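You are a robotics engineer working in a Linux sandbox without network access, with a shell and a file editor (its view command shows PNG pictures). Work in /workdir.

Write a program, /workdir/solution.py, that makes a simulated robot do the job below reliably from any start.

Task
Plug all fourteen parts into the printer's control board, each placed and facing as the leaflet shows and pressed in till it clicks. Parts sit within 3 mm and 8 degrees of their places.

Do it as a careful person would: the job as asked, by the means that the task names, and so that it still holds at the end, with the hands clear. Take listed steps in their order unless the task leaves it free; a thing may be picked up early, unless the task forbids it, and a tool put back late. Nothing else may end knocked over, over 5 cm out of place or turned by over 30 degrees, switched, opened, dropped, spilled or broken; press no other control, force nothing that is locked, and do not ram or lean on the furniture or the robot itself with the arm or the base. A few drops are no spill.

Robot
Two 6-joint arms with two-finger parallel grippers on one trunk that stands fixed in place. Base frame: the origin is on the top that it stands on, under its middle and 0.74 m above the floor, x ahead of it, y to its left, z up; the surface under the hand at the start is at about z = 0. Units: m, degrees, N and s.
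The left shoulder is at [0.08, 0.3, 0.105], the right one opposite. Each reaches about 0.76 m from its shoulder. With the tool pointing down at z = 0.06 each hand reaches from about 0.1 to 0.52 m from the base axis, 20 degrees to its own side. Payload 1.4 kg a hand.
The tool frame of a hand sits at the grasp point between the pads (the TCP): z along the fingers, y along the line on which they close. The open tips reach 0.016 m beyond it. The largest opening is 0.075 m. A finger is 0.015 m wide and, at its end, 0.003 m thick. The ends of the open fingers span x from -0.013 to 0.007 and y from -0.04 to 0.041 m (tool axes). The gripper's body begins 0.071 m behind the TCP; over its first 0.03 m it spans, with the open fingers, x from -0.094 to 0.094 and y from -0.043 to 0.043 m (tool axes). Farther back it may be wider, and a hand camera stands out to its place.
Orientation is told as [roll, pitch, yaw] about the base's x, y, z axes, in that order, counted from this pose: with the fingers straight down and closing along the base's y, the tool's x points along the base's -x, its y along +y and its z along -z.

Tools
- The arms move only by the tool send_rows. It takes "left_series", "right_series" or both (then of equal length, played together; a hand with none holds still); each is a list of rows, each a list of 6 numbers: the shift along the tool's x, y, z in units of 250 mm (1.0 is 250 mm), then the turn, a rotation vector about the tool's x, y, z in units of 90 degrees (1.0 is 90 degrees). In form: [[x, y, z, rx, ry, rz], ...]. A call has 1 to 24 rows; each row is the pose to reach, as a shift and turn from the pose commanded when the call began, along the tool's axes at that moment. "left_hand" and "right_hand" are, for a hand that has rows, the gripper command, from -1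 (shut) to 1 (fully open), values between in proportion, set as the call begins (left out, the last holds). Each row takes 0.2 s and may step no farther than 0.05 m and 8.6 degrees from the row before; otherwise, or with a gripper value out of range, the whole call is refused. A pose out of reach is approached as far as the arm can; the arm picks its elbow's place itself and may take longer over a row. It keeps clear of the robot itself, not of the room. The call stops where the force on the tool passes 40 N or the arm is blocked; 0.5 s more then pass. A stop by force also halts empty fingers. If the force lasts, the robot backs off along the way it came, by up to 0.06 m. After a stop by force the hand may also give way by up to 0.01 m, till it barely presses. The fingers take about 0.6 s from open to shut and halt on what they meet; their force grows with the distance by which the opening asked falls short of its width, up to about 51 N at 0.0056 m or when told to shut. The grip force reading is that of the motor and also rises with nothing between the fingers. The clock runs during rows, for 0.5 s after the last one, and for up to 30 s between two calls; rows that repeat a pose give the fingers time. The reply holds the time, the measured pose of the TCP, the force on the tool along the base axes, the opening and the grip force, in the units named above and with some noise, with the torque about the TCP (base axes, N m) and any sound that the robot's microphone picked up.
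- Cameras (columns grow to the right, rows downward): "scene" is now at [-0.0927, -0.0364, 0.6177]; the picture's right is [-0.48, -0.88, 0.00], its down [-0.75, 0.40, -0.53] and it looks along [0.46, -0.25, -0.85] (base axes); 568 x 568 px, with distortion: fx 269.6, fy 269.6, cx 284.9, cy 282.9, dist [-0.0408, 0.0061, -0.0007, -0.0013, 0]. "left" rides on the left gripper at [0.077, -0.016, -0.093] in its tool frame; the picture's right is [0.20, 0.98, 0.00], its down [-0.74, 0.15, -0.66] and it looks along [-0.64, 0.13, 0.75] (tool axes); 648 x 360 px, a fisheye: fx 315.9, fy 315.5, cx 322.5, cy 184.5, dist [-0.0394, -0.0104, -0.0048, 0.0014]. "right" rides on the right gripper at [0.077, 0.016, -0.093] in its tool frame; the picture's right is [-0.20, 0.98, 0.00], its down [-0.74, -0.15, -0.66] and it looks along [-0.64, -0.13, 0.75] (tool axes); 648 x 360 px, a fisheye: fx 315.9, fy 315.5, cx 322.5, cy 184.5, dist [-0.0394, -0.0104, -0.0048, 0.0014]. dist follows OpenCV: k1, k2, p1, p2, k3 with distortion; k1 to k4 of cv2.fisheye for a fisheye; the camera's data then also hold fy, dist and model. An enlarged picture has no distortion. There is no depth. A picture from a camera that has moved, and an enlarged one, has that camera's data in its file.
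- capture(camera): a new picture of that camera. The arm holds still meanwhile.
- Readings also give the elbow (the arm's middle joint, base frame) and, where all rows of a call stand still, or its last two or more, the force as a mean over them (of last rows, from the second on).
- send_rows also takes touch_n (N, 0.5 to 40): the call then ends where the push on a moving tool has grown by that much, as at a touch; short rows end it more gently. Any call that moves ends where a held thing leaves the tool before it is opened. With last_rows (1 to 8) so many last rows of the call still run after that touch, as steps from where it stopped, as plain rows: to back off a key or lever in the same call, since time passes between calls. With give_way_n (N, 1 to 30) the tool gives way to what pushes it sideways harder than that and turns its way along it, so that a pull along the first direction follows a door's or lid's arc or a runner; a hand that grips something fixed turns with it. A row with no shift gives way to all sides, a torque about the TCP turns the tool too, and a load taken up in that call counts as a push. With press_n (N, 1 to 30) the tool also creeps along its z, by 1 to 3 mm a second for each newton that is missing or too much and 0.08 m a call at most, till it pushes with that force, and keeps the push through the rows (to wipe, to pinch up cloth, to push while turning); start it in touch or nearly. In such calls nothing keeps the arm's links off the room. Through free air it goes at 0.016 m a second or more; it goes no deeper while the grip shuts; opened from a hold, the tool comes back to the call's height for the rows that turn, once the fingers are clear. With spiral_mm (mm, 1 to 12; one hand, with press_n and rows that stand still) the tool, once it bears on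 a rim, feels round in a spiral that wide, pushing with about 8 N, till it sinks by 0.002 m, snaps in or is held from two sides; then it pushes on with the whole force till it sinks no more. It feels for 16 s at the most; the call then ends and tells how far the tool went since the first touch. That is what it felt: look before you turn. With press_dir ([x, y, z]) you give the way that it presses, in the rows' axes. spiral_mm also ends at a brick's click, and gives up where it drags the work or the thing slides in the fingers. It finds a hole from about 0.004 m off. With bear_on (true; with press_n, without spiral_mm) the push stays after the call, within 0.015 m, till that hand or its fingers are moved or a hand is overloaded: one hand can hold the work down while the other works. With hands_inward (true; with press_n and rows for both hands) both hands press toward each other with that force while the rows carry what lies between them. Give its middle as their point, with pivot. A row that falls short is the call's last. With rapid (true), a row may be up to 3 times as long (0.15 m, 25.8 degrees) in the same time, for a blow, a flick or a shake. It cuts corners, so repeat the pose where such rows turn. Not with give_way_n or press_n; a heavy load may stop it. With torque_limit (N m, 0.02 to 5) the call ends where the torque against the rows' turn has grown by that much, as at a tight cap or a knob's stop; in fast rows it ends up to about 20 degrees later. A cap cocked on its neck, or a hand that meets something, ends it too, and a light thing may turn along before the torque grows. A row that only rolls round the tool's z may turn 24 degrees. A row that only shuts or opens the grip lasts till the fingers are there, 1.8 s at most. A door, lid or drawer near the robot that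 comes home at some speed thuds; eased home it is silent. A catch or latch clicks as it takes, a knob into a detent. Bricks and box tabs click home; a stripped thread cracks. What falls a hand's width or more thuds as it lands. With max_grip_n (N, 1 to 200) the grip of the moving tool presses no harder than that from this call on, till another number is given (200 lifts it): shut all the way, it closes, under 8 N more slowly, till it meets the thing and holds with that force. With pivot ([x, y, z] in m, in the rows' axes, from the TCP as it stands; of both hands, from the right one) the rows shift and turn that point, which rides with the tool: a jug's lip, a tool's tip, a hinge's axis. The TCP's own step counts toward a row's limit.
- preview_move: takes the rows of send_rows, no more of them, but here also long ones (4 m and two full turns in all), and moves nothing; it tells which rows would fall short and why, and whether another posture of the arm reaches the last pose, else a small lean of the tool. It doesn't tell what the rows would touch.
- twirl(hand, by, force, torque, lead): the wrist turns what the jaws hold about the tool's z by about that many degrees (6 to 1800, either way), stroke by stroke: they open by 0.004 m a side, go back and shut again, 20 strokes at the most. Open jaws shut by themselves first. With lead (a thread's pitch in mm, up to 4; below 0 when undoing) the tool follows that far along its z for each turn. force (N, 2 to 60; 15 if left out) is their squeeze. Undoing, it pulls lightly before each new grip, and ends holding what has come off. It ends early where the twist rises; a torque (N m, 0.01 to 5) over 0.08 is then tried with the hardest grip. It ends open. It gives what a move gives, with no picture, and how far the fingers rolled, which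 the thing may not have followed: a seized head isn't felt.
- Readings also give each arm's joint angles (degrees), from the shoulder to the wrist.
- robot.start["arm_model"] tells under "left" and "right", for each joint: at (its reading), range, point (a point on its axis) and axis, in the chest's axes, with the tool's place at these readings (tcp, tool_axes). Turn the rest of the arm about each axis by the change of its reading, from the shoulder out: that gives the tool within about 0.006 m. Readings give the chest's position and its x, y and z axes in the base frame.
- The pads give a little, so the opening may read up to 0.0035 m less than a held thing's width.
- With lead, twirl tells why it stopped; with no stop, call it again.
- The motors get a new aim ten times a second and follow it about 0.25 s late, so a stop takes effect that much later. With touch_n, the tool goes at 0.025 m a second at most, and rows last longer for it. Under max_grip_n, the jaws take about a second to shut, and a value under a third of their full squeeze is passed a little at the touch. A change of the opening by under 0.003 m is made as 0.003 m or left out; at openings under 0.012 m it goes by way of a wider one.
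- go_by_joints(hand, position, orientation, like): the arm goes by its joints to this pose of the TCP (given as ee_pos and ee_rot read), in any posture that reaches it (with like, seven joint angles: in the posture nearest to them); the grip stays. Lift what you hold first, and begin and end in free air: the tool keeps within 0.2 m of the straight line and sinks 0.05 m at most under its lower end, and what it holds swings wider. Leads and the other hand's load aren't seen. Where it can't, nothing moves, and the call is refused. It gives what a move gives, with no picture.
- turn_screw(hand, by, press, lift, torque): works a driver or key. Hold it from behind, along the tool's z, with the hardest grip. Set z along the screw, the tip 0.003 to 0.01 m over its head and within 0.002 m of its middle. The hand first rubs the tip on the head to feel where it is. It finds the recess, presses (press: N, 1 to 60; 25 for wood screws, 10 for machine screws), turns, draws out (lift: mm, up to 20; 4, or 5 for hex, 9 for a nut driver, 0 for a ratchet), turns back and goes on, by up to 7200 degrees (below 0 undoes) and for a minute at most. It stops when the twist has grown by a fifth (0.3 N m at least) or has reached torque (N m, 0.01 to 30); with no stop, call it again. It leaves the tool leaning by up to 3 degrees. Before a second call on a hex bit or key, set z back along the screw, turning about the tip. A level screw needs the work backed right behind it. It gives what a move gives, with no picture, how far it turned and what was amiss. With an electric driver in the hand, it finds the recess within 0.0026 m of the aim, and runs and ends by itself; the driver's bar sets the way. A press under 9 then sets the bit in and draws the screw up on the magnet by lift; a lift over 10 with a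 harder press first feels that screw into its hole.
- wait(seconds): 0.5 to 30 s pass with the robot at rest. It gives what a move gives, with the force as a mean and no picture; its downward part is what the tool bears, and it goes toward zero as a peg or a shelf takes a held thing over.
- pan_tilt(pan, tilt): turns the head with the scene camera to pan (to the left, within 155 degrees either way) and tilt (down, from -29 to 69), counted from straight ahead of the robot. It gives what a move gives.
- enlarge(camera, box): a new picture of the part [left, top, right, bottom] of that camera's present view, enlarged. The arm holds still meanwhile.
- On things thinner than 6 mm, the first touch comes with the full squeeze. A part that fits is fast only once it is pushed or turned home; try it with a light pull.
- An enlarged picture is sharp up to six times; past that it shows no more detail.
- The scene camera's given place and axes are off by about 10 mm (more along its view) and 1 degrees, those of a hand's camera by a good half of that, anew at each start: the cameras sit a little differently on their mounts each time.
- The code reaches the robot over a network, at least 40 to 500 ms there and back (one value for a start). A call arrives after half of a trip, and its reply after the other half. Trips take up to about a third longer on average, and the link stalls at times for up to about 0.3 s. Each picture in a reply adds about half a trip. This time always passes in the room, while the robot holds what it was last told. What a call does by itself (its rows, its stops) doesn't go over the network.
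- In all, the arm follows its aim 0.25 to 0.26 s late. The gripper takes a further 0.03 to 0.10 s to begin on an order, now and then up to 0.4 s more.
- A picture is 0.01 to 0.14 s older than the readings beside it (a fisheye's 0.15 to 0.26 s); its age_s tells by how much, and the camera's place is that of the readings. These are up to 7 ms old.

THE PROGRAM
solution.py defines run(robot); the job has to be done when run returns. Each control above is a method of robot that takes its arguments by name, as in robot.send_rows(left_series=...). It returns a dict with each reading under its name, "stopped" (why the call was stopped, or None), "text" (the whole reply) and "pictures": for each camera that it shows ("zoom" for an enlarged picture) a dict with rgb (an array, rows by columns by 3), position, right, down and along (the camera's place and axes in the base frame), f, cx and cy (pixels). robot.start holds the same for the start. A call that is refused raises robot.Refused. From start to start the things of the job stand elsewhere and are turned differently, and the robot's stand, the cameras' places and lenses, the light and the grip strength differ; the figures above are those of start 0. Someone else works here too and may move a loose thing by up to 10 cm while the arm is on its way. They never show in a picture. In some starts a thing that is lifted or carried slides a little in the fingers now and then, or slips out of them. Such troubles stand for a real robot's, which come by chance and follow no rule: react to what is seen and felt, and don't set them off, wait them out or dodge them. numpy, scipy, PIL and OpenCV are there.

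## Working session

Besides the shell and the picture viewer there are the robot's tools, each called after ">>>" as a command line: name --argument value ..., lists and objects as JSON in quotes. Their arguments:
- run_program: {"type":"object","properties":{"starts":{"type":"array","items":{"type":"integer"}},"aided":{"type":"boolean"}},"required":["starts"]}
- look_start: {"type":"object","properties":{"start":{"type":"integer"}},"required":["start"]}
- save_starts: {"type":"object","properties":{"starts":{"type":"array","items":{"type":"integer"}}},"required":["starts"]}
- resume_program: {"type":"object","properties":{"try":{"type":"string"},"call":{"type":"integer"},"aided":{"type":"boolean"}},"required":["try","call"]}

Start 0 reads:
time: 0.0
left_ee_pos: [0.3973, 0.2945, 0.1174]
left_ee_rot: [-0.6, 0.2, 0.4]
left_ft_force: [-0.8, 0.0, -0.7]
left_ft_torque: [-0.03, 0.01, 0.01]
left_opening: 0.075
left_gripper_force: 0.0
left_joint angles: [0.5, 24.7, 0.0, 76.2, 79.3, 89.4, 0.9]
left_elbow: [0.1901, 0.2989, 0.3449]
right_ee_pos: [0.398, -0.2949, 0.1248]
right_ee_rot: [0.6, 0.6, -0.2]
right_ft_force: [0.1, 1.0, -0.1]
right_ft_torque: [0.01, 0.0, 0.02]
right_opening: 0.075
right_gripper_force: 0.0
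right_joint angles: [0.5, 25.4, 0.0, 73.6, 81.7, 89.4, 0.7]
right_elbow: [0.1929, -0.2989, 0.344]
chest position: [-0.0001, 0.0001, 0.1049]
chest axes: [[1.0, 0.0, 0.0], [0.0, 1.0, 0.0], [0.0, 0.0, 1.0]]
head pan, tilt: [-28.4, 58.3]
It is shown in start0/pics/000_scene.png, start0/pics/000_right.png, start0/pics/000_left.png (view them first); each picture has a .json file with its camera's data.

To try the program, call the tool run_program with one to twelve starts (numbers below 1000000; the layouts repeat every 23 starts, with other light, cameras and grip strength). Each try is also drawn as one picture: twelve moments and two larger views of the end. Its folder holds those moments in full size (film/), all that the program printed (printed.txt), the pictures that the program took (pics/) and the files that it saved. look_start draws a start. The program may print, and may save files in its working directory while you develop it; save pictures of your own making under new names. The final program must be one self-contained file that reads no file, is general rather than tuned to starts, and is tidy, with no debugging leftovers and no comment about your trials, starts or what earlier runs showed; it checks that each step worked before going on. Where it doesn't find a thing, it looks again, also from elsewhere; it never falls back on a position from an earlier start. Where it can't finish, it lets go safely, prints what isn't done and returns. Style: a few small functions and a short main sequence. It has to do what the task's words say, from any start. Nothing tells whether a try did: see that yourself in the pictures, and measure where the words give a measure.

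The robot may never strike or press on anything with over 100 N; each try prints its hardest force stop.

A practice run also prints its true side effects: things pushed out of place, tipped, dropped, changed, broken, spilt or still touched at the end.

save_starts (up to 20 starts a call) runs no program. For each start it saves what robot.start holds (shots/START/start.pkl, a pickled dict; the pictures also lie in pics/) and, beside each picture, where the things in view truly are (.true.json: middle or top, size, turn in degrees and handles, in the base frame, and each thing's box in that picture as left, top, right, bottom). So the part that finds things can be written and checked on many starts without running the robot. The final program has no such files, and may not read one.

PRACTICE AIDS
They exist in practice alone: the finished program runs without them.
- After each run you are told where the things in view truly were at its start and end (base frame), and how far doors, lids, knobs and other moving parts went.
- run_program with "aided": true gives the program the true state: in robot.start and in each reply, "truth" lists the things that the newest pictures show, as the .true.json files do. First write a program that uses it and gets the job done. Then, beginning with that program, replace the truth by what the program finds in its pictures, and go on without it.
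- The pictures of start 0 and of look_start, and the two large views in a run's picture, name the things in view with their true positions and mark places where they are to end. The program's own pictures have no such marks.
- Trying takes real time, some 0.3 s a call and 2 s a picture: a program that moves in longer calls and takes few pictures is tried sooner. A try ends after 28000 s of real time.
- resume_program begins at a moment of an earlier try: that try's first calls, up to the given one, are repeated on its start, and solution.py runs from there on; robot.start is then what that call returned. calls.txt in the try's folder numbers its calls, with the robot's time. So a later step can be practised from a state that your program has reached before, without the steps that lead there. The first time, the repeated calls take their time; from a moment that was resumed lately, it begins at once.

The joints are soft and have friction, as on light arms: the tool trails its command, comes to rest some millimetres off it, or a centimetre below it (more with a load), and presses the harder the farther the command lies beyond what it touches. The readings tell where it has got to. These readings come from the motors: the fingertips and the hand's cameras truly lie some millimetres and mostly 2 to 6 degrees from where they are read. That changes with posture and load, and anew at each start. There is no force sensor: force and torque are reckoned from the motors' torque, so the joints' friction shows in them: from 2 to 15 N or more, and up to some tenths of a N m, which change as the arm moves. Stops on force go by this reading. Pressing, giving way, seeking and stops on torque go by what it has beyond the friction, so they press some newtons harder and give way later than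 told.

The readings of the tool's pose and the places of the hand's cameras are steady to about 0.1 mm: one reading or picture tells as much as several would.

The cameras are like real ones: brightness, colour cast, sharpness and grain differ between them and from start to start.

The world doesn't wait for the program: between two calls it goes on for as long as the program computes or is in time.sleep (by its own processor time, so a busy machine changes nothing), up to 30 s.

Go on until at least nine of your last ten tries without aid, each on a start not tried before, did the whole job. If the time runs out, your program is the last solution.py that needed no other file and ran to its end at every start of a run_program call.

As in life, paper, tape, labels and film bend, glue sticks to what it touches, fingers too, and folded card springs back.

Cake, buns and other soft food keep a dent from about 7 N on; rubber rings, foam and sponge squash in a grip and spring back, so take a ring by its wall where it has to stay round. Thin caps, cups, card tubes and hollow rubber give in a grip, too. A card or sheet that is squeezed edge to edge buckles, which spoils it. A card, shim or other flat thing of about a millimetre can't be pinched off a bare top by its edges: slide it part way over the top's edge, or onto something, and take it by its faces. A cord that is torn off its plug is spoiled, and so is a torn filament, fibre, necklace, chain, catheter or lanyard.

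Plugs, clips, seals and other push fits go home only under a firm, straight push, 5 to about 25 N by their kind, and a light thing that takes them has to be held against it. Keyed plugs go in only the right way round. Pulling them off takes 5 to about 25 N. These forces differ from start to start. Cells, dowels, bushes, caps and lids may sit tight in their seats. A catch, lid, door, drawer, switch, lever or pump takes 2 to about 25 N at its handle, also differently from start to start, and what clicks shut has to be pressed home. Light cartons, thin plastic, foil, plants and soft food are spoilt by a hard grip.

```bash
cd /workdir; ls -laR . | head -50; for f in start0/pics/*.json; do echo $f; cat $f; echo; done; nproc; free -g; python3 -V
```

```text
.:
total 16
drwxr-xr-x  4 agent agent 4096 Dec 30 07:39 .
drwxr-xr-x 22 root  root  4096 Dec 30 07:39 ..
drwxr-xr-x  2 agent agent 4096 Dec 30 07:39 pics
drwxr-xr-x  3 agent agent 4096 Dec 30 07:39 start0

./pics:
total 8
drwxr-xr-x 2 agent agent 4096 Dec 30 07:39 .
drwxr-xr-x 4 agent agent 4096 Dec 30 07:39 ..

./start0:
total 12
drwxr-xr-x 3 agent agent 4096 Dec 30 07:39 .
drwxr-xr-x 4 agent agent 4096 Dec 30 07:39 ..
drwxr-xr-x 2 agent agent 4096 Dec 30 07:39 pics

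./start0/pics:
total 996
drwxr-xr-x 2 agent agent   4096 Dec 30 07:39 .
drwxr-xr-x 3 agent agent   4096 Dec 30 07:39 ..
-rw-r--r-- 1 agent agent    277 Jan  1  1970 000_left.json
-rw-r--r-- 1 agent agent 229600 Jan  1  1970 000_left.png
-rw-r--r-- 1 agent agent    277 Jan  1  1970 000_right.json
-rw-r--r-- 1 agent agent 331496 Jan  1  1970 000_right.png
-rw-r--r-- 1 agent agent    279 Jan  1  1970 000_scene.json
-rw-r--r-- 1 agent agent 432899 Jan  1  1970 000_scene.png
start0/pics/000_left.json
{"position": [0.3206, 0.2797, 0.2105], "right": [-0.2092, 0.9779, -0.0115], "down": [0.7393, 0.1658, 0.6527], "along": [0.6401, 0.1281, -0.7576], "f": 315.9, "cx": 322.5, "cy": 184.5, "fy": 315.5, "dist": [-0.0394, -0.0104, -0.0048, 0.0014], "model": "fisheye", "age_s": 0.164}
start0/pics/000_right.json
{"position": [0.3212, -0.279, 0.2185], "right": [0.2076, 0.9782, 0.0063], "down": [0.7439, -0.1621, 0.6484], "along": [0.6352, -0.1299, -0.7613], "f": 315.9, "cx": 322.5, "cy": 184.5, "fy": 315.5, "dist": [-0.0394, -0.0104, -0.0048, 0.0014], "model": "fisheye", "age_s": 0.204}
start0/pics/000_scene.json
{"position": [-0.0927, -0.0364, 0.6177], "right": [-0.4754, -0.8798, 0.0], "down": [-0.7483, 0.4043, -0.5258], "along": [0.4626, -0.25, -0.8506], "f": 269.6, "cx": 284.9, "cy": 282.9, "fy": 269.6, "dist": [-0.0408, 0.0061, -0.0007, -0.0013, 0], "model": "radial", "age_s": 0.037}
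2
               total        used        free      shared  buff/cache   available
Mem:               3           0           3           0           0           3
Swap:              0           0           0
Python 3.13.15
```

View /workdir/start0/pics/000_scene.png

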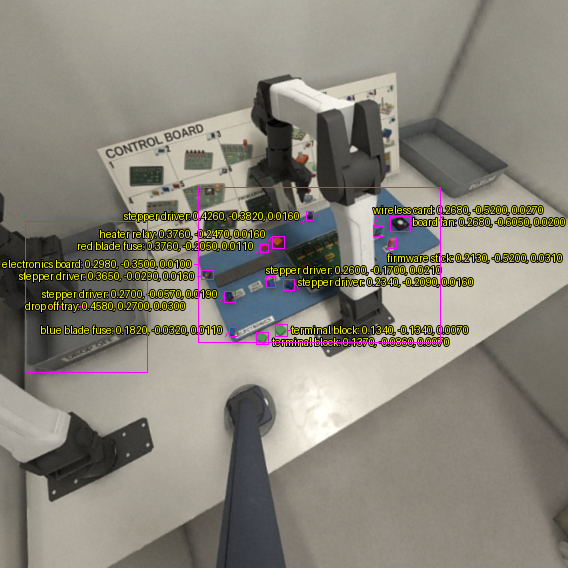

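View /workdir/start0/pics/000_right.png

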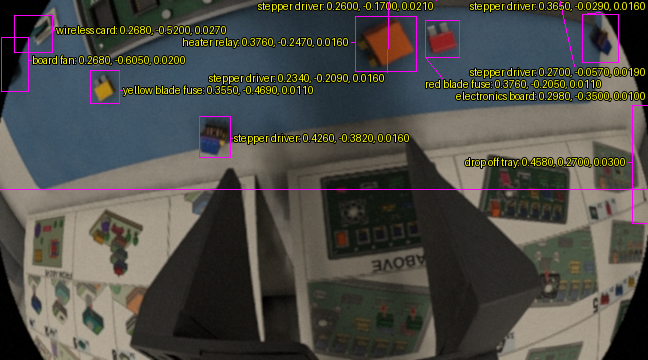

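View /workdir/start0/pics/000_left.png

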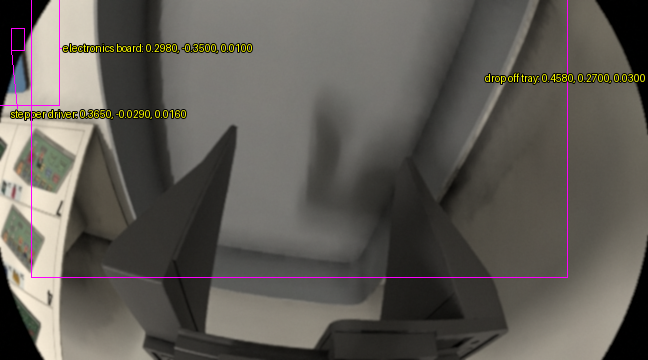

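>>> save_starts --starts '[0,1,2,3,4,5,6,7,8,9,10,11,12,13,14,15,16,17,18,19]'

```text
shots/0: start.pkl, pics/000_scene.true.json, pics/000_right.true.json, pics/000_left.true.json
shots/1: start.pkl, pics/000_scene.true.json, pics/000_right.true.json, pics/000_left.true.json
shots/2: start.pkl, pics/000_scene.true.json, pics/000_right.true.json, pics/000_left.true.json
shots/3: start.pkl, pics/000_scene.true.json, pics/000_right.true.json, pics/000_left.true.json
shots/4: start.pkl, pics/000_scene.true.json, pics/000_right.true.json, pics/000_left.true.json
shots/5: start.pkl, pics/000_scene.true.json, pics/000_right.true.json, pics/000_left.true.json
shots/6: start.pkl, pics/000_scene.true.json, pics/000_right.true.json, pics/000_left.true.json
shots/7: start.pkl, pics/000_scene.true.json, pics/000_right.true.json, pics/000_left.true.json
shots/8: start.pkl, pics/000_scene.true.json, pics/000_right.true.json, pics/000_left.true.json
shots/9: start.pkl, pics/000_scene.true.json, pics/000_right.true.json, pics/000_left.true.json
shots/10: start.pkl, pics/000_scene.true.json, pics/000_right.true.json, pics/000_left.true.json
shots/11: start.pkl, pics/000_scene.true.json, pics/000_right.true.json, pics/000_left.true.json
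shots/12: start.pkl, pics/000_scene.true.json, pics/000_right.true.json, pics/000_left.true.json
shots/13: start.pkl, pics/000_scene.true.json, pics/000_right.true.json, pics/000_left.true.json
shots/14: start.pkl, pics/000_scene.true.json, pics/000_right.true.json, pics/000_left.true.json
shots/15: start.pkl, pics/000_scene.true.json, pics/000_right.true.json, pics/000_left.true.json
shots/16: start.pkl, pics/000_scene.true.json, pics/000_right.true.json, pics/000_left.true.json
shots/17: start.pkl, pics/000_scene.true.json, pics/000_right.true.json, pics/000_left.true.json
shots/18: start.pkl, pics/000_scene.true.json, pics/000_right.true.json, pics/000_left.true.json
shots/19: start.pkl, pics/000_scene.true.json, pics/000_right.true.json, pics/000_left.true.json
```

>>> look_start --start 1

```text
time: 0.0
left_ee_pos: [0.3975, 0.2939, 0.1173]
left_ee_rot: [-0.8, 0.2, 0.3]
left_ft_force: [0.6, -0.4, -0.3]
left_ft_torque: [0.02, -0.02, -0.01]
left_opening: 0.075
left_gripper_force: 0.1
left_joint angles: [0.5, 24.8, 0.0, 76.1, 79.4, 89.2, 0.8]
left_elbow: [0.1909, 0.2989, 0.3448]
right_ee_pos: [0.3977, -0.2946, 0.1246]
right_ee_rot: [0.6, 0.7, -0.3]
right_ft_force: [-0.2, 0.0, -0.4]
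right_ft_torque: [0.04, 0.0, -0.02]
right_opening: 0.075
right_gripper_force: 0.0
right_joint angles: [0.5, 25.4, 0.0, 73.6, 81.7, 89.4, 0.8]
right_elbow: [0.1932, -0.299, 0.344]
chest position: [-0.0, 0.0, 0.1051]
chest axes: [[1.0, 0.0, 0.0], [0.0, 1.0, 0.0], [0.0, 0.0, 1.0]]
head pan, tilt: [-30.0, 50.6]
pictures: runs/002_start1/pics/000_scene.png, runs/002_start1/pics/000_right.png, runs/002_start1/pics/000_left.png
```

```bash
cd /workdir; ls shots/0 shots/0/pics; python3 -c "
import json
d=json.load(open('shots/0/pics/000_scene.true.json'))
print(json.dumps(d,indent=0)[:200])
for t in (d if isinstance(d,list) else d.get('things',d)): print(t)
import pickle
s=pickle.load(open('shots/0/start.pkl','rb'))
for k,v in s.items():
    if k=='pictures':
        for c,p in v.items(): print(c,{a:(b if a!='rgb' else b.shape) for a,b in p.items()})
    else: print(k,v)
"
```

```text
shots/0:
pics
start.pkl

shots/0/pics:
000_left.json
000_left.png
000_left.true.json
000_right.json
000_right.png
000_right.true.json
000_scene.json
000_scene.png
000_scene.true.json
{
"time_s": 0.0,
"things": [
{
"name": "stepper driver",
"centre": [
0.365,
-0.029,
0.016
],
"size": [
0.015,
0.02,
0.024
],
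"yaw": 32.0,
"tilt": 90,
"foot_top_z": [
0.008,
0.023
],
"box": [
201,
270,
{'name': 'stepper driver', 'centre': [0.365, -0.029, 0.016], 'size': [0.015, 0.02, 0.024], 'yaw': 32.0, 'tilt': 90, 'foot_top_z': [0.008, 0.023], 'box': [201, 270, 213, 279]}
{'name': 'stepper driver', 'centre': [0.27, -0.057, 0.019], 'size': [0.015, 0.02, 0.024], 'yaw': 84.0, 'tilt': 90, 'foot_top_z': [0.008, 0.03], 'box': [224, 291, 235, 302]}
{'name': 'stepper driver', 'centre': [0.26, -0.17, 0.021], 'size': [0.015, 0.02, 0.024], 'yaw': 180.0, 'tilt': 127, 'foot_top_z': [0.007, 0.034], 'box': [266, 276, 275, 287]}
{'name': 'stepper driver', 'centre': [0.234, -0.209, 0.016], 'size': [0.015, 0.02, 0.024], 'yaw': -167.0, 'tilt': 90, 'foot_top_z': [0.008, 0.023], 'box': [283, 279, 294, 290]}
{'name': 'stepper driver', 'centre': [0.426, -0.382, 0.016], 'size': [0.015, 0.02, 0.024], 'yaw': -50.0, 'tilt': 90, 'foot_top_z': [0.008, 0.023], 'box': [306, 211, 313, 220]}
{'name': 'red blade fuse', 'centre': [0.376, -0.205, 0.011], 'size': [0.019, 0.005, 0.019], 'yaw': 104.0, 'tilt': 90, 'foot_top_z': [0.008, 0.013], 'box': [260, 244, 268, 252]}
{'name': 'blue blade fuse', 'centre': [0.182, -0.032, 0.011], 'size': [0.019, 0.005, 0.019], 'yaw': 150.0, 'tilt': 90, 'foot_top_z': [0.008, 0.013], 'box': [229, 327, 237, 336]}
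{'name': 'yellow blade fuse', 'centre': [0.355, -0.469, 0.011], 'size': [0.019, 0.005, 0.019], 'yaw': 95.0, 'tilt': 90, 'foot_top_z': [0.008, 0.013]}
{'name': 'terminal block', 'centre': [0.134, -0.134, 0.007], 'size': [0.022, 0.014, 0.019], 'yaw': 107.0, 'tilt': 90, 'foot_top_z': [0.0, 0.014], 'box': [275, 324, 287, 336]}
{'name': 'terminal block', 'centre': [0.137, -0.086, 0.007], 'size': [0.022, 0.014, 0.019], 'yaw': -145.0, 'tilt': 90, 'foot_top_z': [0.0, 0.014], 'box': [256, 332, 268, 344]}
{'name': 'heater relay', 'centre': [0.376, -0.247, 0.016], 'size': [0.016, 0.023, 0.03], 'yaw': -113.0, 'tilt': 90, 'foot_top_z': [0.008, 0.024], 'box': [272, 236, 284, 248]}
{'name': 'wireless card', 'centre': [0.268, -0.52, 0.027], 'size': [0.024, 0.006, 0.034], 'yaw': -90.0, 'tilt': 0, 'foot_top_z': [0.01, 0.044], 'box': [373, 226, 383, 236]}
{'name': 'firmware stick', 'centre': [0.213, -0.52, 0.031], 'size': [0.018, 0.009, 0.042], 'yaw': -90.0, 'tilt': 0, 'foot_top_z': [0.01, 0.052], 'box': [387, 237, 396, 248]}
{'name': 'board fan', 'centre': [0.268, -0.605, 0.02], 'size': [0.04, 0.04, 0.01], 'yaw': -90.0, 'tilt': 0, 'foot_top_z': [0.015, 0.025], 'box': [390, 216, 410, 231]}
{'name': 'drop off tray', 'centre': [0.458, 0.27, 0.03], 'size': [0.24, 0.36, 0.06], 'yaw': -90.0, 'tilt': 0, 'foot_top_z': [0.0, 0.06], 'box': [25, 221, 147, 372]}
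{'name': 'electronics board', 'centre': [0.298, -0.35, 0.01], 'size': [0.66, 0.28, 0.019], 'yaw': -90.0, 'tilt': 0, 'foot_top_z': [0.0, 0.019], 'box': [198, 187, 440, 342]}
stopped None
text time: 0.0
left_ee_pos: [0.3973, 0.2945, 0.1174]
left_ee_rot: [-0.6, 0.2, 0.4]
left_ft_force: [-0.8, 0.0, -0.7]
left_ft_torque: [-0.03, 0.01, 0.01]
left_opening: 0.075
left_gripper_force: 0.0
left_joint angles: [0.5, 24.7, 0.0, 76.2, 79.3, 89.4, 0.9]
left_elbow: [0.1901, 0.2989, 0.3449]
right_ee_pos: [0.398, -0.2949, 0.1248]
right_ee_rot: [0.6, 0.6, -0.2]
right_ft_force: [0.1, 1.0, -0.1]
right_ft_torque: [0.01, 0.0, 0.02]
right_opening: 0.075
right_gripper_force: 0.0
right_joint angles: [0.5, 25.4, 0.0, 73.6, 81.7, 89.4, 0.7]
right_elbow: [0.1929, -0.2989, 0.344]
chest position: [-0.0001, 0.0001, 0.1049]
chest axes: [[1.0, 0.0, 0.0], [0.0, 1.0, 0.0], [0.0, 0.0, 1.0]]
head pan, tilt: [-28.4, 58.3]
time 0.0
left_ee_pos [0.3973, 0.2945, 0.1174]
left_ee_rot [-0.6, 0.2, 0.4]
left_ft_force [-0.8, 0.0, -0.7]
left_ft_torque [-0.03, 0.01, 0.01]
left_opening 0.075
left_gripper_force 0.0
left_joint angles [0.5, 24.7, 0.0, 76.2, 79.3, 89.4, 0.9]
left_elbow [0.1901, 0.2989, 0.3449]
right_ee_pos [0.398, -0.2949, 0.1248]
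right_ee_rot [0.6, 0.6, -0.2]
right_ft_force [0.1, 1.0, -0.1]
right_ft_torque [0.01, 0.0, 0.02]
right_opening 0.075
right_gripper_force 0.0
right_joint angles [0.5, 25.4, 0.0, 73.6, 81.7, 89.4, 0.7]
right_elbow [0.1929, -0.2989, 0.344]
chest position [-0.0001, 0.0001, 0.1049]
chest axes [[1.0, 0.0, 0.0], [0.0, 1.0, 0.0], [0.0, 0.0, 1.0]]
head pan, tilt [-28.4, 58.3]
scene {'position': array([-0.0927, -0.0364,  0.6177]), 'right': array([-0.4754, -0.8798,  0.    ]), 'down': array([-0.7483,  0.4043, -0.5258]), 'along': array([ 0.4626, -0.25  , -0.8506]), 'f': 269.6, 'cx': 284.9, 'cy': 282.9, 'fy': 269.6, 'dist': array([-0.0408,  0.0061, -0.0007, -0.0013,  0.    ]), 'model': 'radial', 'age_s': 0.037, 'rgb': (568, 568, 3)}
right {'position': array([ 0.3212, -0.279 ,  0.2185]), 'right': array([0.2076, 0.9782, 0.0063]), 'down': array([ 0.7439, -0.1621,  0.6484]), 'along': array([ 0.6352, -0.1299, -0.7613]), 'f': 315.9, 'cx': 322.5, 'cy': 184.5, 'fy': 315.5, 'dist': array([-0.0394, -0.0104, -0.0048,  0.0014]), 'model': 'fisheye', 'age_s': 0.204, 'rgb': (360, 648, 3)}
left {'position': array([0.3206, 0.2797, 0.2105]), 'right': array([-0.2092,  0.9779, -0.0115]), 'down': array([0.7393, 0.1658, 0.6527]), 'along': array([ 0.6401,  0.1281, -0.7576]), 'f': 315.9, 'cx': 322.5, 'cy': 184.5, 'fy': 315.5, 'dist': array([-0.0394, -0.0104, -0.0048,  0.0014]), 'model': 'fisheye', 'age_s': 0.164, 'rgb': (360, 648, 3)}
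arm_model {'left': {'at': [0.52, 24.69, 0.0, 76.25, 79.29, 89.39, 0.91], 'range': [[-148.0, 173.0], [-88.0, 118.0], [0.0, 0.0], [2.0, 175.0], [-88.0, 88.0], [2.0, 178.0], [-118.0, 118.0]], 'point': [[0.06, 0.3, -0.0409], [0.08, 0.2998, 0.0], [0.08, 0.2998, 0.0], [0.1903, 0.2988, 0.2399], [0.4422, 0.2965, 0.2523], [0.4814, 0.2962, 0.1781], [0.4418, 0.2962, 0.143]], 'axis': [[0.0, 0.0, -1.0], [0.0091, 1.0, 0.0], [0.0, 0.0, 0.0], [0.0091, 1.0, 0.0], [0.0091, 1.0, 0.0], [1.0, -0.0091, -0.004], [0.0041, 0.0107, 0.9999]], 'slides': [False, False, False, False, False, False, False], 'tcp': [0.3972, 0.2945, 0.0122], 'tool_axes': [[-1.0, -0.0067, 0.0042], [-0.0068, 0.9999, -0.0107], [-0.0041, -0.0107, -0.9999]]}, 'right': {'at': [0.46, 25.39, 0.0, 73.55, 81.68, 89.41, 0.71], 'range': [[-148.0, 173.0], [-88.0, 118.0], [0.0, 0.0], [2.0, 175.0], [-88.0, 88.0], [2.0, 178.0], [-118.0, 118.0]], 'point': [[0.06, -0.3, -0.0409], [0.08, -0.2998, 0.0], [0.08, -0.2998, 0.0], [0.1932, -0.2989, 0.2385], [0.4446, -0.2969, 0.2597], [0.4832, -0.2966, 0.1853], [0.4434, -0.2966, 0.1504]], 'axis': [[0.0, 0.0, 1.0], [-0.008, 1.0, 0.0], [0.0, 0.0, 0.0], [-0.008, 1.0, 0.0], [-0.008, 1.0, 0.0], [-0.9999, -0.008, 0.011], [-0.0111, 0.0103, -0.9999]], 'slides': [False, False, False, False, False, False, False], 'tcp': [0.3979, -0.295, 0.0199], 'tool_axes': [[-0.9999, 0.0044, 0.0111], [0.0045, 0.9999, 0.0102], [-0.0111, 0.0103, -0.9999]]}}
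```

View /workdir/runs/002_start1/pics/000_scene.png

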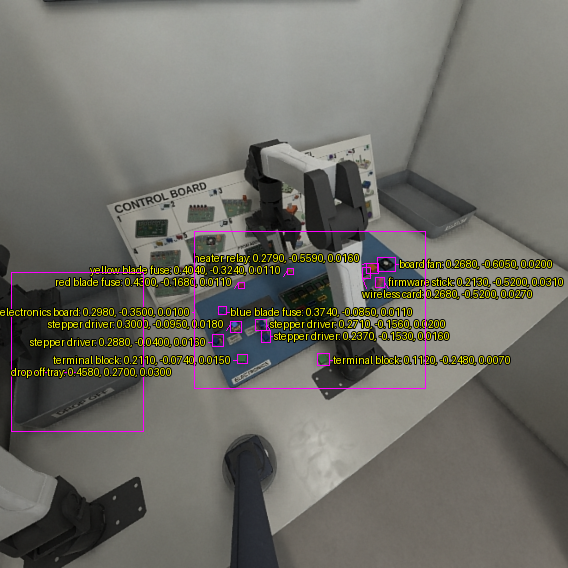

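```bash
cd /workdir; python3 -c "
import json,pickle
for s in range(20):
    print('== start',s)
    seen={}
    for c in ['scene','right','left']:
        d=json.load(open(f'shots/{s}/pics/000_{c}.true.json'))
        for t in d['things']:
            seen[(t['name'],tuple(t['centre']))]=t
    for t in seen.values():
        print('  ',t['name'],t['centre'],t['yaw'],t['tilt'],t['foot_top_z'], {k:v for k,v in t.items() if k not in ('name','centre','yaw','tilt','foot_top_z','size','box')} or '')
" | head -400
```

```text
== start 0
   stepper driver [0.365, -0.029, 0.016] 32.0 90 [0.008, 0.023] 
   stepper driver [0.27, -0.057, 0.019] 84.0 90 [0.008, 0.03] 
   stepper driver [0.26, -0.17, 0.021] 180.0 127 [0.007, 0.034] 
   stepper driver [0.234, -0.209, 0.016] -167.0 90 [0.008, 0.023] 
   stepper driver [0.426, -0.382, 0.016] -50.0 90 [0.008, 0.023] 
   red blade fuse [0.376, -0.205, 0.011] 104.0 90 [0.008, 0.013] 
   blue blade fuse [0.182, -0.032, 0.011] 150.0 90 [0.008, 0.013] 
   yellow blade fuse [0.355, -0.469, 0.011] 95.0 90 [0.008, 0.013] 
   terminal block [0.134, -0.134, 0.007] 107.0 90 [0.0, 0.014] 
   terminal block [0.137, -0.086, 0.007] -145.0 90 [0.0, 0.014] 
   heater relay [0.376, -0.247, 0.016] -113.0 90 [0.008, 0.024] 
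   wireless card [0.268, -0.52, 0.027] -90.0 0 [0.01, 0.044] 
   firmware stick [0.213, -0.52, 0.031] -90.0 0 [0.01, 0.052] 
   board fan [0.268, -0.605, 0.02] -90.0 0 [0.015, 0.025] 
   drop off tray [0.458, 0.27, 0.03] -90.0 0 [0.0, 0.06] 
   electronics board [0.298, -0.35, 0.01] -90.0 0 [0.0, 0.019] 
== start 1
   stepper driver [0.288, -0.04, 0.016] 102.0 90 [0.008, 0.023] 
   stepper driver [0.3, -0.095, 0.018] -168.0 75 [0.008, 0.028] 
   stepper driver [0.237, -0.153, 0.016] 165.0 90 [0.008, 0.023] 
   stepper driver [0.241, -0.482, 0.016] 24.0 90 [0.008, 0.023] 
   stepper driver [0.271, -0.156, 0.02] 99.0 74 [0.01, 0.031] 
   red blade fuse [0.43, -0.168, 0.011] -112.0 90 [0.008, 0.013] 
   blue blade fuse [0.374, -0.085, 0.011] -145.0 90 [0.008, 0.013] 
   yellow blade fuse [0.404, -0.324, 0.011] 43.0 90 [0.008, 0.013] 
   terminal block [0.112, -0.248, 0.007] 86.0 90 [0.0, 0.014] 
   terminal block [0.211, -0.074, 0.015] -122.0 90 [0.008, 0.022] 
   heater relay [0.279, -0.559, 0.016] -125.0 90 [0.008, 0.024] 
   wireless card [0.268, -0.52, 0.027] -90.0 0 [0.01, 0.044] 
   firmware stick [0.213, -0.52, 0.031] -90.0 0 [0.01, 0.052] 
   board fan [0.268, -0.605, 0.02] -90.0 0 [0.015, 0.025] 
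   drop off tray [0.458, 0.27, 0.03] -90.0 0 [0.0, 0.06] 
   electronics board [0.298, -0.35, 0.01] -90.0 0 [0.0, 0.019] 
== start 2
   stepper driver [0.297, -0.03, 0.016] -104.0 90 [0.008, 0.023] 
   stepper driver [0.434, -0.046, 0.016] 82.0 90 [0.008, 0.023] 
   stepper driver [0.387, -0.139, 0.022] 9.0 90 [0.014, 0.029] 
   stepper driver [0.465, -0.137, 0.016] 100.0 90 [0.008, 0.023] 
   stepper driver [0.349, -0.159, 0.016] -69.0 90 [0.008, 0.023] 
   red blade fuse [0.472, -0.096, 0.011] -66.0 90 [0.008, 0.013] 
   blue blade fuse [0.267, 0.047, 0.003] 24.0 90 [0.0, 0.005] 
   yellow blade fuse [0.303, -0.148, 0.011] 96.0 90 [0.008, 0.013] 
   terminal block [0.15, -0.161, 0.007] -141.0 90 [0.0, 0.014] 
   terminal block [0.199, -0.118, 0.012] -19.0 90 [0.0, 0.024] 
   heater relay [0.455, -0.201, 0.016] -54.0 90 [0.008, 0.024] 
   wireless card [0.318, -0.47, 0.027] -90.0 0 [0.01, 0.044] 
   firmware stick [0.263, -0.47, 0.031] -90.0 0 [0.01, 0.052] 
   board fan [0.318, -0.555, 0.02] -90.0 0 [0.015, 0.025] 
   electronics board [0.348, -0.3, 0.01] -90.0 0 [0.0, 0.019] 
   control board case [0.308, -0.3, 0.023] -90.0 0 [0.008, 0.037] 
== start 3
   stepper driver [0.179, 0.155, 0.016] 116.0 90 [0.008, 0.023] 
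   stepper driver [0.389, 0.143, 0.016] -101.0 90 [0.008, 0.023] 
   stepper driver [0.406, -0.09, 0.016] -141.0 90 [0.008, 0.023] 
   stepper driver [0.42, 0.021, 0.016] 60.0 90 [0.008, 0.023] 
   stepper driver [0.373, -0.151, 0.016] -140.0 90 [0.008, 0.023] 
   red blade fuse [0.361, -0.068, 0.011] -12.0 90 [0.008, 0.013] 
   blue blade fuse [0.301, 0.136, 0.011] -167.0 90 [0.008, 0.013] 
   yellow blade fuse [0.28, -0.022, 0.011] -18.0 90 [0.008, 0.013] 
   terminal block [0.118, -0.187, 0.007] 36.0 90 [0.0, 0.014] 
   terminal block [0.144, -0.253, 0.007] 18.0 90 [0.0, 0.014] 
   heater relay [0.372, -0.289, 0.016] -47.0 90 [0.008, 0.024] 
   wireless card [0.268, -0.32, 0.027] -90.0 0 [0.01, 0.044] 
   firmware stick [0.213, -0.32, 0.031] -90.0 0 [0.01, 0.052] 
   board fan [0.268, -0.405, 0.02] -90.0 0 [0.015, 0.025] 
   site model leaflet [0.572, -0.375, 0.133] -90.0 0 [0.0, 0.265] 
   drop off tray [0.458, 0.47, 0.03] -90.0 0 [0.0, 0.06] 
== start 4
   stepper driver [0.451, -0.032, 0.016] -66.0 90 [0.008, 0.023] 
   stepper driver [0.345, -0.053, 0.016] 177.0 90 [0.008, 0.023] 
   stepper driver [0.446, -0.327, 0.016] -148.0 90 [0.008, 0.023] 
   stepper driver [0.469, -0.184, 0.016] 142.0 90 [0.008, 0.023] 
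   stepper driver [0.312, -0.115, 0.021] 161.0 52 [0.007, 0.034] 
   red blade fuse [0.352, -0.11, 0.011] -180.0 90 [0.008, 0.013] 
   blue blade fuse [0.22, -0.01, 0.011] 168.0 90 [0.008, 0.013] 
   yellow blade fuse [0.422, -0.26, 0.011] 80.0 90 [0.008, 0.013] 
   terminal block [0.191, -0.091, 0.007] -114.0 90 [0.0, 0.014] 
   terminal block [0.191, -0.038, 0.007] 80.0 90 [0.0, 0.014] 
   heater relay [0.428, -0.127, 0.016] -150.0 90 [0.008, 0.024] 
   wireless card [0.318, -0.47, 0.027] -90.0 0 [0.01, 0.044] 
   firmware stick [0.263, -0.47, 0.031] -90.0 0 [0.01, 0.052] 
   board fan [0.318, -0.555, 0.02] -90.0 0 [0.015, 0.025] 
   electronics board [0.348, -0.3, 0.01] -90.0 0 [0.0, 0.019] 
   control board case [0.308, -0.3, 0.023] -90.0 0 [0.008, 0.037] 
== start 5
   stepper driver [0.376, -0.042, 0.016] 9.0 90 [0.008, 0.023] 
   stepper driver [0.411, -0.06, 0.016] -129.0 90 [0.008, 0.023] 
   stepper driver [0.393, -0.171, 0.016] -77.0 90 [0.008, 0.023] 
   stepper driver [0.292, -0.214, 0.016] -134.0 90 [0.008, 0.023] 
   stepper driver [0.38, -0.265, 0.016] -30.0 90 [0.008, 0.023] 
   red blade fuse [0.362, -0.361, 0.011] 147.0 90 [0.008, 0.013] 
   blue blade fuse [0.4, -0.117, 0.011] 61.0 90 [0.008, 0.013] 
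   yellow blade fuse [0.368, -0.398, 0.011] -41.0 90 [0.008, 0.013] 
   terminal block [0.213, -0.159, 0.015] 130.0 90 [0.008, 0.022] 
   terminal block [0.143, -0.07, 0.007] -173.0 90 [0.0, 0.014] 
   heater relay [0.338, -0.488, 0.016] 162.0 90 [0.008, 0.024] 
   wireless card [0.268, -0.52, 0.027] -90.0 0 [0.01, 0.044] 
   firmware stick [0.213, -0.52, 0.031] -90.0 0 [0.01, 0.052] 
   board fan [0.268, -0.605, 0.02] -90.0 0 [0.015, 0.025] 
   drop off tray [0.458, 0.27, 0.03] -90.0 0 [0.0, 0.06] 
   electronics board [0.298, -0.35, 0.01] -90.0 0 [0.0, 0.019] 
== start 6
   stepper driver [0.338, -0.094, 0.022] -71.0 90 [0.014, 0.029] 
   stepper driver [0.248, -0.007, 0.008] -23.0 90 [0.0, 0.015] 
   stepper driver [0.4, -0.286, 0.016] -155.0 90 [0.008, 0.023] 
   stepper driver [0.325, -0.13, 0.022] 80.0 90 [0.014, 0.029] 
   stepper driver [0.362, -0.408, 0.016] -120.0 90 [0.008, 0.023] 
   red blade fuse [0.408, -0.176, 0.011] 156.0 90 [0.008, 0.013] 
   blue blade fuse [0.395, -0.105, 0.011] 93.0 90 [0.008, 0.013] 
   yellow blade fuse [0.403, -0.342, 0.011] -120.0 90 [0.008, 0.013] 
   terminal block [0.134, -0.14, 0.007] -116.0 90 [0.0, 0.014] 
   heater relay [0.361, -0.538, 0.016] -118.0 90 [0.008, 0.024] 
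   wireless card [0.268, -0.52, 0.027] -90.0 0 [0.01, 0.044] 
   firmware stick [0.213, -0.52, 0.031] -90.0 0 [0.01, 0.052] 
   board fan [0.268, -0.605, 0.02] -90.0 0 [0.015, 0.025] 
   drop off tray [0.458, 0.27, 0.03] -90.0 0 [0.0, 0.06] 
   electronics board [0.298, -0.35, 0.01] -90.0 0 [0.0, 0.019] 
   control board case [0.258, -0.35, 0.023] -90.0 0 [0.008, 0.037] 
== start 7
   stepper driver [0.396, -0.037, 0.016] 96.0 90 [0.008, 0.023] 
   stepper driver [0.255, -0.088, 0.017] -177.0 90 [0.008, 0.025] 
   stepper driver [0.417, -0.287, 0.016] -76.0 90 [0.008, 0.023] 
   stepper driver [0.384, -0.148, 0.016] 31.0 90 [0.008, 0.023] 
   stepper driver [0.238, -0.213, 0.016] 155.0 90 [0.008, 0.023] 
   red blade fuse [0.43, -0.143, 0.011] 14.0 90 [0.008, 0.013] 
   blue blade fuse [0.287, -0.003, 0.003] 31.0 90 [0.0, 0.005] 
   yellow blade fuse [0.294, -0.155, 0.011] 76.0 90 [0.008, 0.013] 
   terminal block [0.134, -0.074, 0.007] 32.0 90 [0.0, 0.014] 
   terminal block [0.179, -0.11, 0.015] 102.0 90 [0.008, 0.022] 
   heater relay [0.365, -0.419, 0.016] 20.0 90 [0.008, 0.024] 
   wireless card [0.268, -0.52, 0.027] -90.0 0 [0.01, 0.044] 
   firmware stick [0.213, -0.52, 0.031] -90.0 0 [0.01, 0.052] 
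   board fan [0.268, -0.605, 0.02] -90.0 0 [0.015, 0.025] 
   drop off tray [0.458, 0.27, 0.03] -90.0 0 [0.0, 0.06] 
   electronics board [0.298, -0.35, 0.01] -90.0 0 [0.0, 0.019] 
== start 8
   stepper driver [0.215, -0.025, 0.016] 93.0 90 [0.008, 0.023] 
   stepper driver [0.292, -0.117, 0.017] -12.0 90 [0.008, 0.025] 
   stepper driver [0.395, -0.24, 0.016] 127.0 90 [0.008, 0.023] 
   stepper driver [0.372, -0.182, 0.016] 0.0 90 [0.008, 0.023] 
   stepper driver [0.36, -0.359, 0.016] 126.0 90 [0.008, 0.023] 
   red blade fuse [0.43, -0.294, 0.011] -90.0 90 [0.008, 0.013] 
   blue blade fuse [0.402, -0.094, 0.011] -29.0 90 [0.008, 0.013] 
   yellow blade fuse [0.402, -0.352, 0.011] 1.0 90 [0.008, 0.013] 
   terminal block [0.148, -0.191, 0.011] 173.0 90 [0.0, 0.023] 
   terminal block [0.232, -0.481, 0.015] -92.0 90 [0.008, 0.022] 
   heater relay [0.423, -0.486, 0.016] -40.0 90 [0.008, 0.024] 
   wireless card [0.268, -0.52, 0.027] -90.0 0 [0.01, 0.044] 
   firmware stick [0.213, -0.52, 0.031] -90.0 0 [0.01, 0.052] 
   board fan [0.268, -0.605, 0.02] -90.0 0 [0.015, 0.025] 
   drop off tray [0.458, 0.27, 0.03] -90.0 0 [0.0, 0.06] 
   electronics board [0.298, -0.35, 0.01] -90.0 0 [0.0, 0.019] 
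== start 9
   stepper driver [0.176, -0.055, 0.016] -53.0 90 [0.008, 0.023] 
   stepper driver [0.222, -0.039, 0.016] 23.0 90 [0.008, 0.023] 
   stepper driver [0.233, -0.169, 0.016] 2.0 90 [0.008, 0.023] 
   stepper driver [0.379, -0.288, 0.016] 142.0 90 [0.008, 0.023] 
   stepper driver [0.382, -0.209, 0.016] 146.0 90 [0.008, 0.023] 
   red blade fuse [0.37, -0.352, 0.011] 74.0 90 [0.008, 0.013] 
   blue blade fuse [0.261, -0.053, 0.012] -47.0 90 [0.008, 0.016] 
   yellow blade fuse [0.428, -0.294, 0.011] -57.0 90 [0.008, 0.013] 
   terminal block [0.139, -0.145, 0.01] 77.0 0 [0.0, 0.019] 
   terminal block [0.186, -0.187, 0.015] 88.0 90 [0.008, 0.022] 
   heater relay [0.381, -0.447, 0.016] -161.0 90 [0.008, 0.024] 
   wireless card [0.268, -0.52, 0.027] -90.0 0 [0.01, 0.044] 
   firmware stick [0.213, -0.52, 0.031] -90.0 0 [0.01, 0.052] 
   board fan [0.268, -0.605, 0.02] -90.0 0 [0.015, 0.025] 
   drop off tray [0.458, 0.27, 0.03] -90.0 0 [0.0, 0.06] 
   electronics board [0.298, -0.35, 0.01] -90.0 0 [0.0, 0.019] 
== start 10
   stepper driver [0.452, 0.083, 0.016] -107.0 90 [0.008, 0.023] 
   stepper driver [0.338, 0.146, 0.008] 100.0 90 [0.0, 0.015] 
   stepper driver [0.438, 0.023, 0.016] 143.0 90 [0.008, 0.023] 
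   stepper driver [0.427, -0.159, 0.016] -153.0 90 [0.008, 0.023] 
   stepper driver [0.448, -0.223, 0.016] -88.0 90 [0.008, 0.023] 
   red blade fuse [0.346, -0.011, 0.011] 168.0 90 [0.008, 0.013] 
   blue blade fuse [0.352, 0.106, 0.011] -12.0 90 [0.008, 0.013] 
   yellow blade fuse [0.444, -0.069, 0.011] 82.0 90 [0.008, 0.013] 
   terminal block [0.195, -0.137, 0.007] -2.0 90 [0.0, 0.014] 
   terminal block [0.266, -0.062, 0.015] -7.0 90 [0.008, 0.022] 
   heater relay [0.467, -0.37, 0.016] 138.0 90 [0.008, 0.024] 
   wireless card [0.318, -0.37, 0.027] -90.0 0 [0.01, 0.044] 
   firmware stick [0.263, -0.37, 0.031] -90.0 0 [0.01, 0.052] 
   board fan [0.318, -0.455, 0.02] -90.0 0 [0.015, 0.025] 
   electronics board [0.348, -0.2, 0.01] -90.0 0 [0.0, 0.019] 
   control board case [0.308, -0.2, 0.023] -90.0 0 [0.008, 0.037] 
== start 11
   stepper driver [0.355, -0.031, 0.019] -180.0 112 [0.007, 0.03] 
   stepper driver [0.439, 0.016, 0.016] 56.0 90 [0.008, 0.023] 
   stepper driver [0.355, -0.133, 0.019] 180.0 108 [0.007, 0.032] 
   stepper driver [0.409, -0.146, 0.019] 0.0 116 [0.007, 0.032] 
   stepper driver [0.477, -0.338, 0.016] -105.0 90 [0.008, 0.023] 
   red blade fuse [0.423, -0.11, 0.011] 145.0 90 [0.008, 0.013] 
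   blue blade fuse [0.462, -0.063, 0.011] -19.0 90 [0.008, 0.013] 
   yellow blade fuse [0.425, -0.416, 0.011] 179.0 90 [0.008, 0.013] 
   terminal block [0.182, -0.19, 0.007] 131.0 90 [0.0, 0.014] 
   terminal block [0.195, -0.065, 0.007] 3.0 90 [0.0, 0.014] 
   heater relay [0.383, -0.521, 0.016] 162.0 90 [0.008, 0.024] 
   wireless card [0.318, -0.47, 0.027] -90.0 0 [0.01, 0.044] 
   firmware stick [0.263, -0.47, 0.031] -90.0 0 [0.01, 0.052] 
   board fan [0.318, -0.555, 0.02] -90.0 0 [0.015, 0.025] 
   drop off tray [0.508, 0.32, 0.03] -90.0 0 [0.0, 0.06] 
   control board case [0.308, -0.3, 0.023] -90.0 0 [0.008, 0.037] 
== start 12
   stepper driver [0.263, -0.048, 0.016] -92.0 90 [0.008, 0.023] 
   stepper driver [0.219, -0.043, 0.016] 35.0 90 [0.008, 0.023] 
   stepper driver [0.246, -0.135, 0.016] 153.0 90 [0.008, 0.023] 
   stepper driver [0.326, -0.206, 0.022] 130.0 90 [0.014, 0.029] 
   stepper driver [0.383, -0.17, 0.016] 10.0 90 [0.008, 0.023] 
   red blade fuse [0.246, -0.182, 0.011] 15.0 90 [0.008, 0.013] 
   blue blade fuse [0.166, -0.056, 0.011] -22.0 90 [0.008, 0.013] 
   yellow blade fuse [0.424, -0.241, 0.011] 80.0 90 [0.008, 0.013] 
   terminal block [0.139, -0.177, 0.007] 44.0 90 [0.0, 0.014] 
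   terminal block [0.223, -0.219, 0.015] -175.0 90 [0.008, 0.022] 
   heater relay [0.385, -0.254, 0.016] 109.0 90 [0.008, 0.024] 
   wireless card [0.268, -0.52, 0.027] -90.0 0 [0.01, 0.044] 
   firmware stick [0.213, -0.52, 0.031] -90.0 0 [0.01, 0.052] 
   board fan [0.268, -0.605, 0.02] -90.0 0 [0.015, 0.025] 
   drop off tray [0.458, 0.27, 0.03] -90.0 0 [0.0, 0.06] 
   electronics board [0.298, -0.35, 0.01] -90.0 0 [0.0, 0.019] 
== start 13
   stepper driver [0.165, -0.038, 0.016] -172.0 90 [0.008, 0.023] 
   stepper driver [0.409, -0.044, 0.016] -77.0 90 [0.008, 0.023] 
   stepper driver [0.42, -0.201, 0.016] 110.0 90 [0.008, 0.023] 
   stepper driver [0.43, -0.365, 0.016] 146.0 90 [0.008, 0.023] 
   stepper driver [0.408, -0.243, 0.016] 72.0 90 [0.008, 0.023] 
   red blade fuse [0.297, -0.2, 0.011] 54.0 90 [0.008, 0.013] 
   blue blade fuse [0.235, -0.006, 0.003] -32.0 90 [0.0, 0.005] 
   yellow blade fuse [0.292, -0.138, 0.012] 115.0 95 [0.008, 0.016] 
   terminal block [0.13, -0.092, 0.007] 97.0 90 [0.0, 0.014] 
   terminal block [0.169, -0.147, 0.015] -180.0 90 [0.008, 0.022] 
   heater relay [0.361, -0.41, 0.016] 46.0 90 [0.008, 0.024] 
   wireless card [0.268, -0.52, 0.027] -90.0 0 [0.01, 0.044] 
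   firmware stick [0.213, -0.52, 0.031] -90.0 0 [0.01, 0.052] 
   board fan [0.268, -0.605, 0.02] -90.0 0 [0.015, 0.025] 
   drop off tray [0.458, 0.27, 0.03] -90.0 0 [0.0, 0.06] 
   electronics board [0.298, -0.35, 0.01] -90.0 0 [0.0, 0.019] 
== start 14
   stepper driver [0.367, -0.05, 0.016] 162.0 90 [0.008, 0.023] 
   stepper driver [0.25, -0.106, 0.016] 22.0 90 [0.008, 0.023] 
   stepper driver [0.394, -0.435, 0.016] -138.0 90 [0.008, 0.023] 
   stepper driver [0.379, -0.237, 0.016] 101.0 90 [0.008, 0.023] 
   stepper driver [0.384, -0.194, 0.016] -121.0 90 [0.008, 0.023] 
   red blade fuse [0.234, -0.152, 0.011] 77.0 90 [0.008, 0.013] 
   blue blade fuse [0.395, -0.057, 0.011] 114.0 90 [0.008, 0.013] 
   yellow blade fuse [0.371, -0.129, 0.011] 144.0 90 [0.008, 0.013] 
   terminal block [0.149, -0.197, 0.012] -28.0 99 [0.0, 0.023] 
   terminal block [0.171, -0.066, 0.015] 129.0 90 [0.008, 0.022] 
   heater relay [0.412, -0.39, 0.016] -161.0 90 [0.008, 0.024] 
   wireless card [0.268, -0.52, 0.027] -90.0 0 [0.01, 0.044] 
   firmware stick [0.213, -0.52, 0.031] -90.0 0 [0.01, 0.052] 
   board fan [0.268, -0.605, 0.02] -90.0 0 [0.015, 0.025] 
   drop off tray [0.458, 0.27, 0.03] -90.0 0 [0.0, 0.06] 
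   electronics board [0.298, -0.35, 0.01] -90.0 0 [0.0, 0.019] 
== start 15
   stepper driver [0.357, -0.059, 0.02] -8.0 74 [0.008, 0.033] 
   stepper driver [0.208, -0.061, 0.016] 42.0 90 [0.008, 0.023] 
   stepper driver [0.409, -0.23, 0.016] -2.0 90 [0.008, 0.023] 
   stepper driver [0.365, -0.289, 0.016] -1.0 90 [0.008, 0.023] 
   stepper driver [0.406, -0.502, 0.016] 175.0 90 [0.008, 0.023] 
   red blade fuse [0.374, -0.137, 0.011] 149.0 90 [0.008, 0.013] 
   blue blade fuse [0.293, -0.013, 0.007] 96.0 91 [0.0, 0.015] 
   yellow blade fuse [0.295, -0.203, 0.011] -41.0 90 [0.008, 0.013] 
   terminal block [0.14, -0.159, 0.01] -115.0 180 [0.0, 0.019] 
   terminal block [0.113, -0.232, 0.007] -128.0 90 [0.0, 0.014] 
   heater relay [0.423, -0.427, 0.016] -56.0 90 [0.008, 0.024] 
   wireless card [0.268, -0.52, 0.027] -90.0 0 [0.01, 0.044] 
   firmware stick [0.213, -0.52, 0.031] -90.0 0 [0.01, 0.052] 
   board fan [0.268, -0.605, 0.02] -90.0 0 [0.015, 0.025] 
   drop off tray [0.458, 0.27, 0.03] -90.0 0 [0.0, 0.06] 
   electronics board [0.298, -0.35, 0.01] -90.0 0 [0.0, 0.019] 
== start 16
   stepper driver [0.466, 0.142, 0.012] 0.0 0 [0.0, 0.024] 
   stepper driver [0.356, 0.15, 0.01] 61.0 96 [-0.001, 0.021] 
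   stepper driver [0.459, 0.013, 0.016] -175.0 90 [0.008, 0.023] 
   stepper driver [0.417, -0.153, 0.016] -55.0 90 [0.008, 0.023] 
   stepper driver [0.442, -0.241, 0.016] -133.0 90 [0.008, 0.023] 
   red blade fuse [0.451, -0.086, 0.011] -27.0 90 [0.008, 0.013] 
   blue blade fuse [0.402, 0.133, 0.009] -151.0 116 [0.0, 0.018] 
   yellow blade fuse [0.46, -0.047, 0.011] 151.0 90 [0.008, 0.013] 
   terminal block [0.193, -0.026, 0.007] -24.0 90 [0.0, 0.014] 
   terminal block [0.139, -0.175, 0.007] 72.0 90 [0.0, 0.014] 
   heater relay [0.461, -0.162, 0.016] 151.0 90 [0.008, 0.024] 
   wireless card [0.318, -0.37, 0.027] -90.0 0 [0.01, 0.044] 
   firmware stick [0.263, -0.37, 0.031] -90.0 0 [0.01, 0.052] 
   board fan [0.318, -0.455, 0.02] -90.0 0 [0.015, 0.025] 
   electronics board [0.348, -0.2, 0.01] -90.0 0 [0.0, 0.019] 
   control board case [0.308, -0.2, 0.023] -90.0 0 [0.008, 0.037] 
== start 17
   stepper driver [0.44, 0.001, 0.016] -71.0 90 [0.008, 0.023] 
   stepper driver [0.359, -0.07, 0.02] 173.0 79 [0.008, 0.033] 
   stepper driver [0.477, -0.084, 0.016] -123.0 90 [0.008, 0.023] 
   stepper driver [0.438, -0.411, 0.016] 18.0 90 [0.008, 0.023] 
   stepper driver [0.481, -0.183, 0.016] 52.0 90 [0.008, 0.023] 
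   red blade fuse [0.442, -0.282, 0.011] 89.0 90 [0.008, 0.013] 
   blue blade fuse [0.312, 0.018, 0.011] 46.0 90 [0.008, 0.013] 
   yellow blade fuse [0.417, -0.075, 0.011] 84.0 90 [0.008, 0.013] 
   terminal block [0.281, -0.113, 0.015] -17.0 90 [0.008, 0.022] 
   terminal block [0.214, -0.127, 0.015] -55.0 90 [0.008, 0.022] 
   heater relay [0.422, -0.202, 0.016] 178.0 90 [0.008, 0.024] 
   wireless card [0.318, -0.47, 0.027] -90.0 0 [0.01, 0.044] 
   firmware stick [0.263, -0.47, 0.031] -90.0 0 [0.01, 0.052] 
   board fan [0.318, -0.555, 0.02] -90.0 0 [0.015, 0.025] 
   electronics board [0.348, -0.3, 0.01] -90.0 0 [0.0, 0.019] 
   control board case [0.308, -0.3, 0.023] -90.0 0 [0.008, 0.037] 
== start 18
   stepper driver [0.209, -0.028, 0.016] -48.0 90 [0.008, 0.023] 
   stepper driver [0.282, -0.043, 0.016] -162.0 90 [0.008, 0.023] 
   stepper driver [0.249, -0.126, 0.02] 172.0 0 [0.008, 0.032] 
   stepper driver [0.404, -0.156, 0.016] -130.0 90 [0.008, 0.023] 
   stepper driver [0.423, -0.365, 0.016] 109.0 90 [0.008, 0.023] 
   red blade fuse [0.293, -0.161, 0.012] -94.0 83 [0.008, 0.015] 
   blue blade fuse [0.383, -0.111, 0.011] 173.0 90 [0.008, 0.013] 
   yellow blade fuse [0.418, -0.215, 0.011] -154.0 90 [0.008, 0.013] 
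   terminal block [0.224, -0.19, 0.015] -120.0 90 [0.008, 0.022] 
   terminal block [0.168, -0.196, 0.015] 72.0 90 [0.008, 0.022] 
   heater relay [0.422, -0.249, 0.016] -138.0 90 [0.008, 0.024] 
   wireless card [0.268, -0.52, 0.027] -90.0 0 [0.01, 0.044] 
   firmware stick [0.213, -0.52, 0.031] -90.0 0 [0.01, 0.052] 
   board fan [0.268, -0.605, 0.02] -90.0 0 [0.015, 0.025] 
   drop off tray [0.458, 0.27, 0.03] -90.0 0 [0.0, 0.06] 
   electronics board [0.298, -0.35, 0.01] -90.0 0 [0.0, 0.019] 
== start 19
   stepper driver [0.298, -0.007, 0.011] 116.0 68 [0.0, 0.022] 
   stepper driver [0.36, -0.038, 0.016] 118.0 90 [0.008, 0.023] 
   stepper driver [0.404, -0.296, 0.016] 29.0 90 [0.008, 0.023] 
   stepper driver [0.39, -0.176, 0.016] 17.0 90 [0.008, 0.023] 
   stepper driver [0.403, -0.344, 0.016] -23.0 90 [0.008, 0.023] 
   red blade fuse [0.41, -0.248, 0.011] 83.0 90 [0.008, 0.013] 
   blue blade fuse [0.296, -0.065, 0.012] 127.0 90 [0.008, 0.015] 
   yellow blade fuse [0.43, -0.182, 0.011] -128.0 90 [0.008, 0.013] 
   terminal block [0.15, -0.139, 0.012] 0.0 90 [0.0, 0.023] 
   terminal block [0.166, -0.07, 0.015] -160.0 90 [0.008, 0.022] 
   heater relay [0.393, -0.546, 0.016] -141.0 90 [0.008, 0.024] 
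   wireless card [0.268, -0.52, 0.027] -90.0 0 [0.01, 0.044] 
   firmware stick [0.213, -0.52, 0.031] -90.0 0 [0.01, 0.052] 
   board fan [0.268, -0.605, 0.02] -90.0 0 [0.015, 0.025] 
   drop off tray [0.458, 0.27, 0.03] -90.0 0 [0.0, 0.06] 
   electronics board [0.298, -0.35, 0.01] -90.0 0 [0.0, 0.019] 
```

```bash
cd /workdir; cat > solution.py <<'EOF'
import numpy as np, cv2, pickle
from scipy.spatial.transform import Rotation as Rot
R0=np.diag([-1.,1.,-1.])
def rot_of(e): return Rot.from_euler('xyz',e,degrees=True).as_matrix()@R0
def run(robot):
    r=robot.go_by_joints(hand='right',position=[0.10,-0.62,0.25],orientation=[0,0,-90])
    print(r['text'])
    r=robot.capture(camera='scene')
    print(r['text'])
    for box in ([95,70,255,230],[220,60,420,260],[90,130,190,230],[160,110,260,210],[230,90,330,190],[310,70,410,170],[190,230,310,350],[280,210,380,310],[340,180,440,280]):
        r=robot.enlarge(camera='scene',box=box)
        p=r['pictures']['zoom']
        print({k:(v if k!='rgb' else v.shape) for k,v in p.items()}, r.get('time'))
    print(r.get('truth'))
EOF
```

```text
(no output)
```

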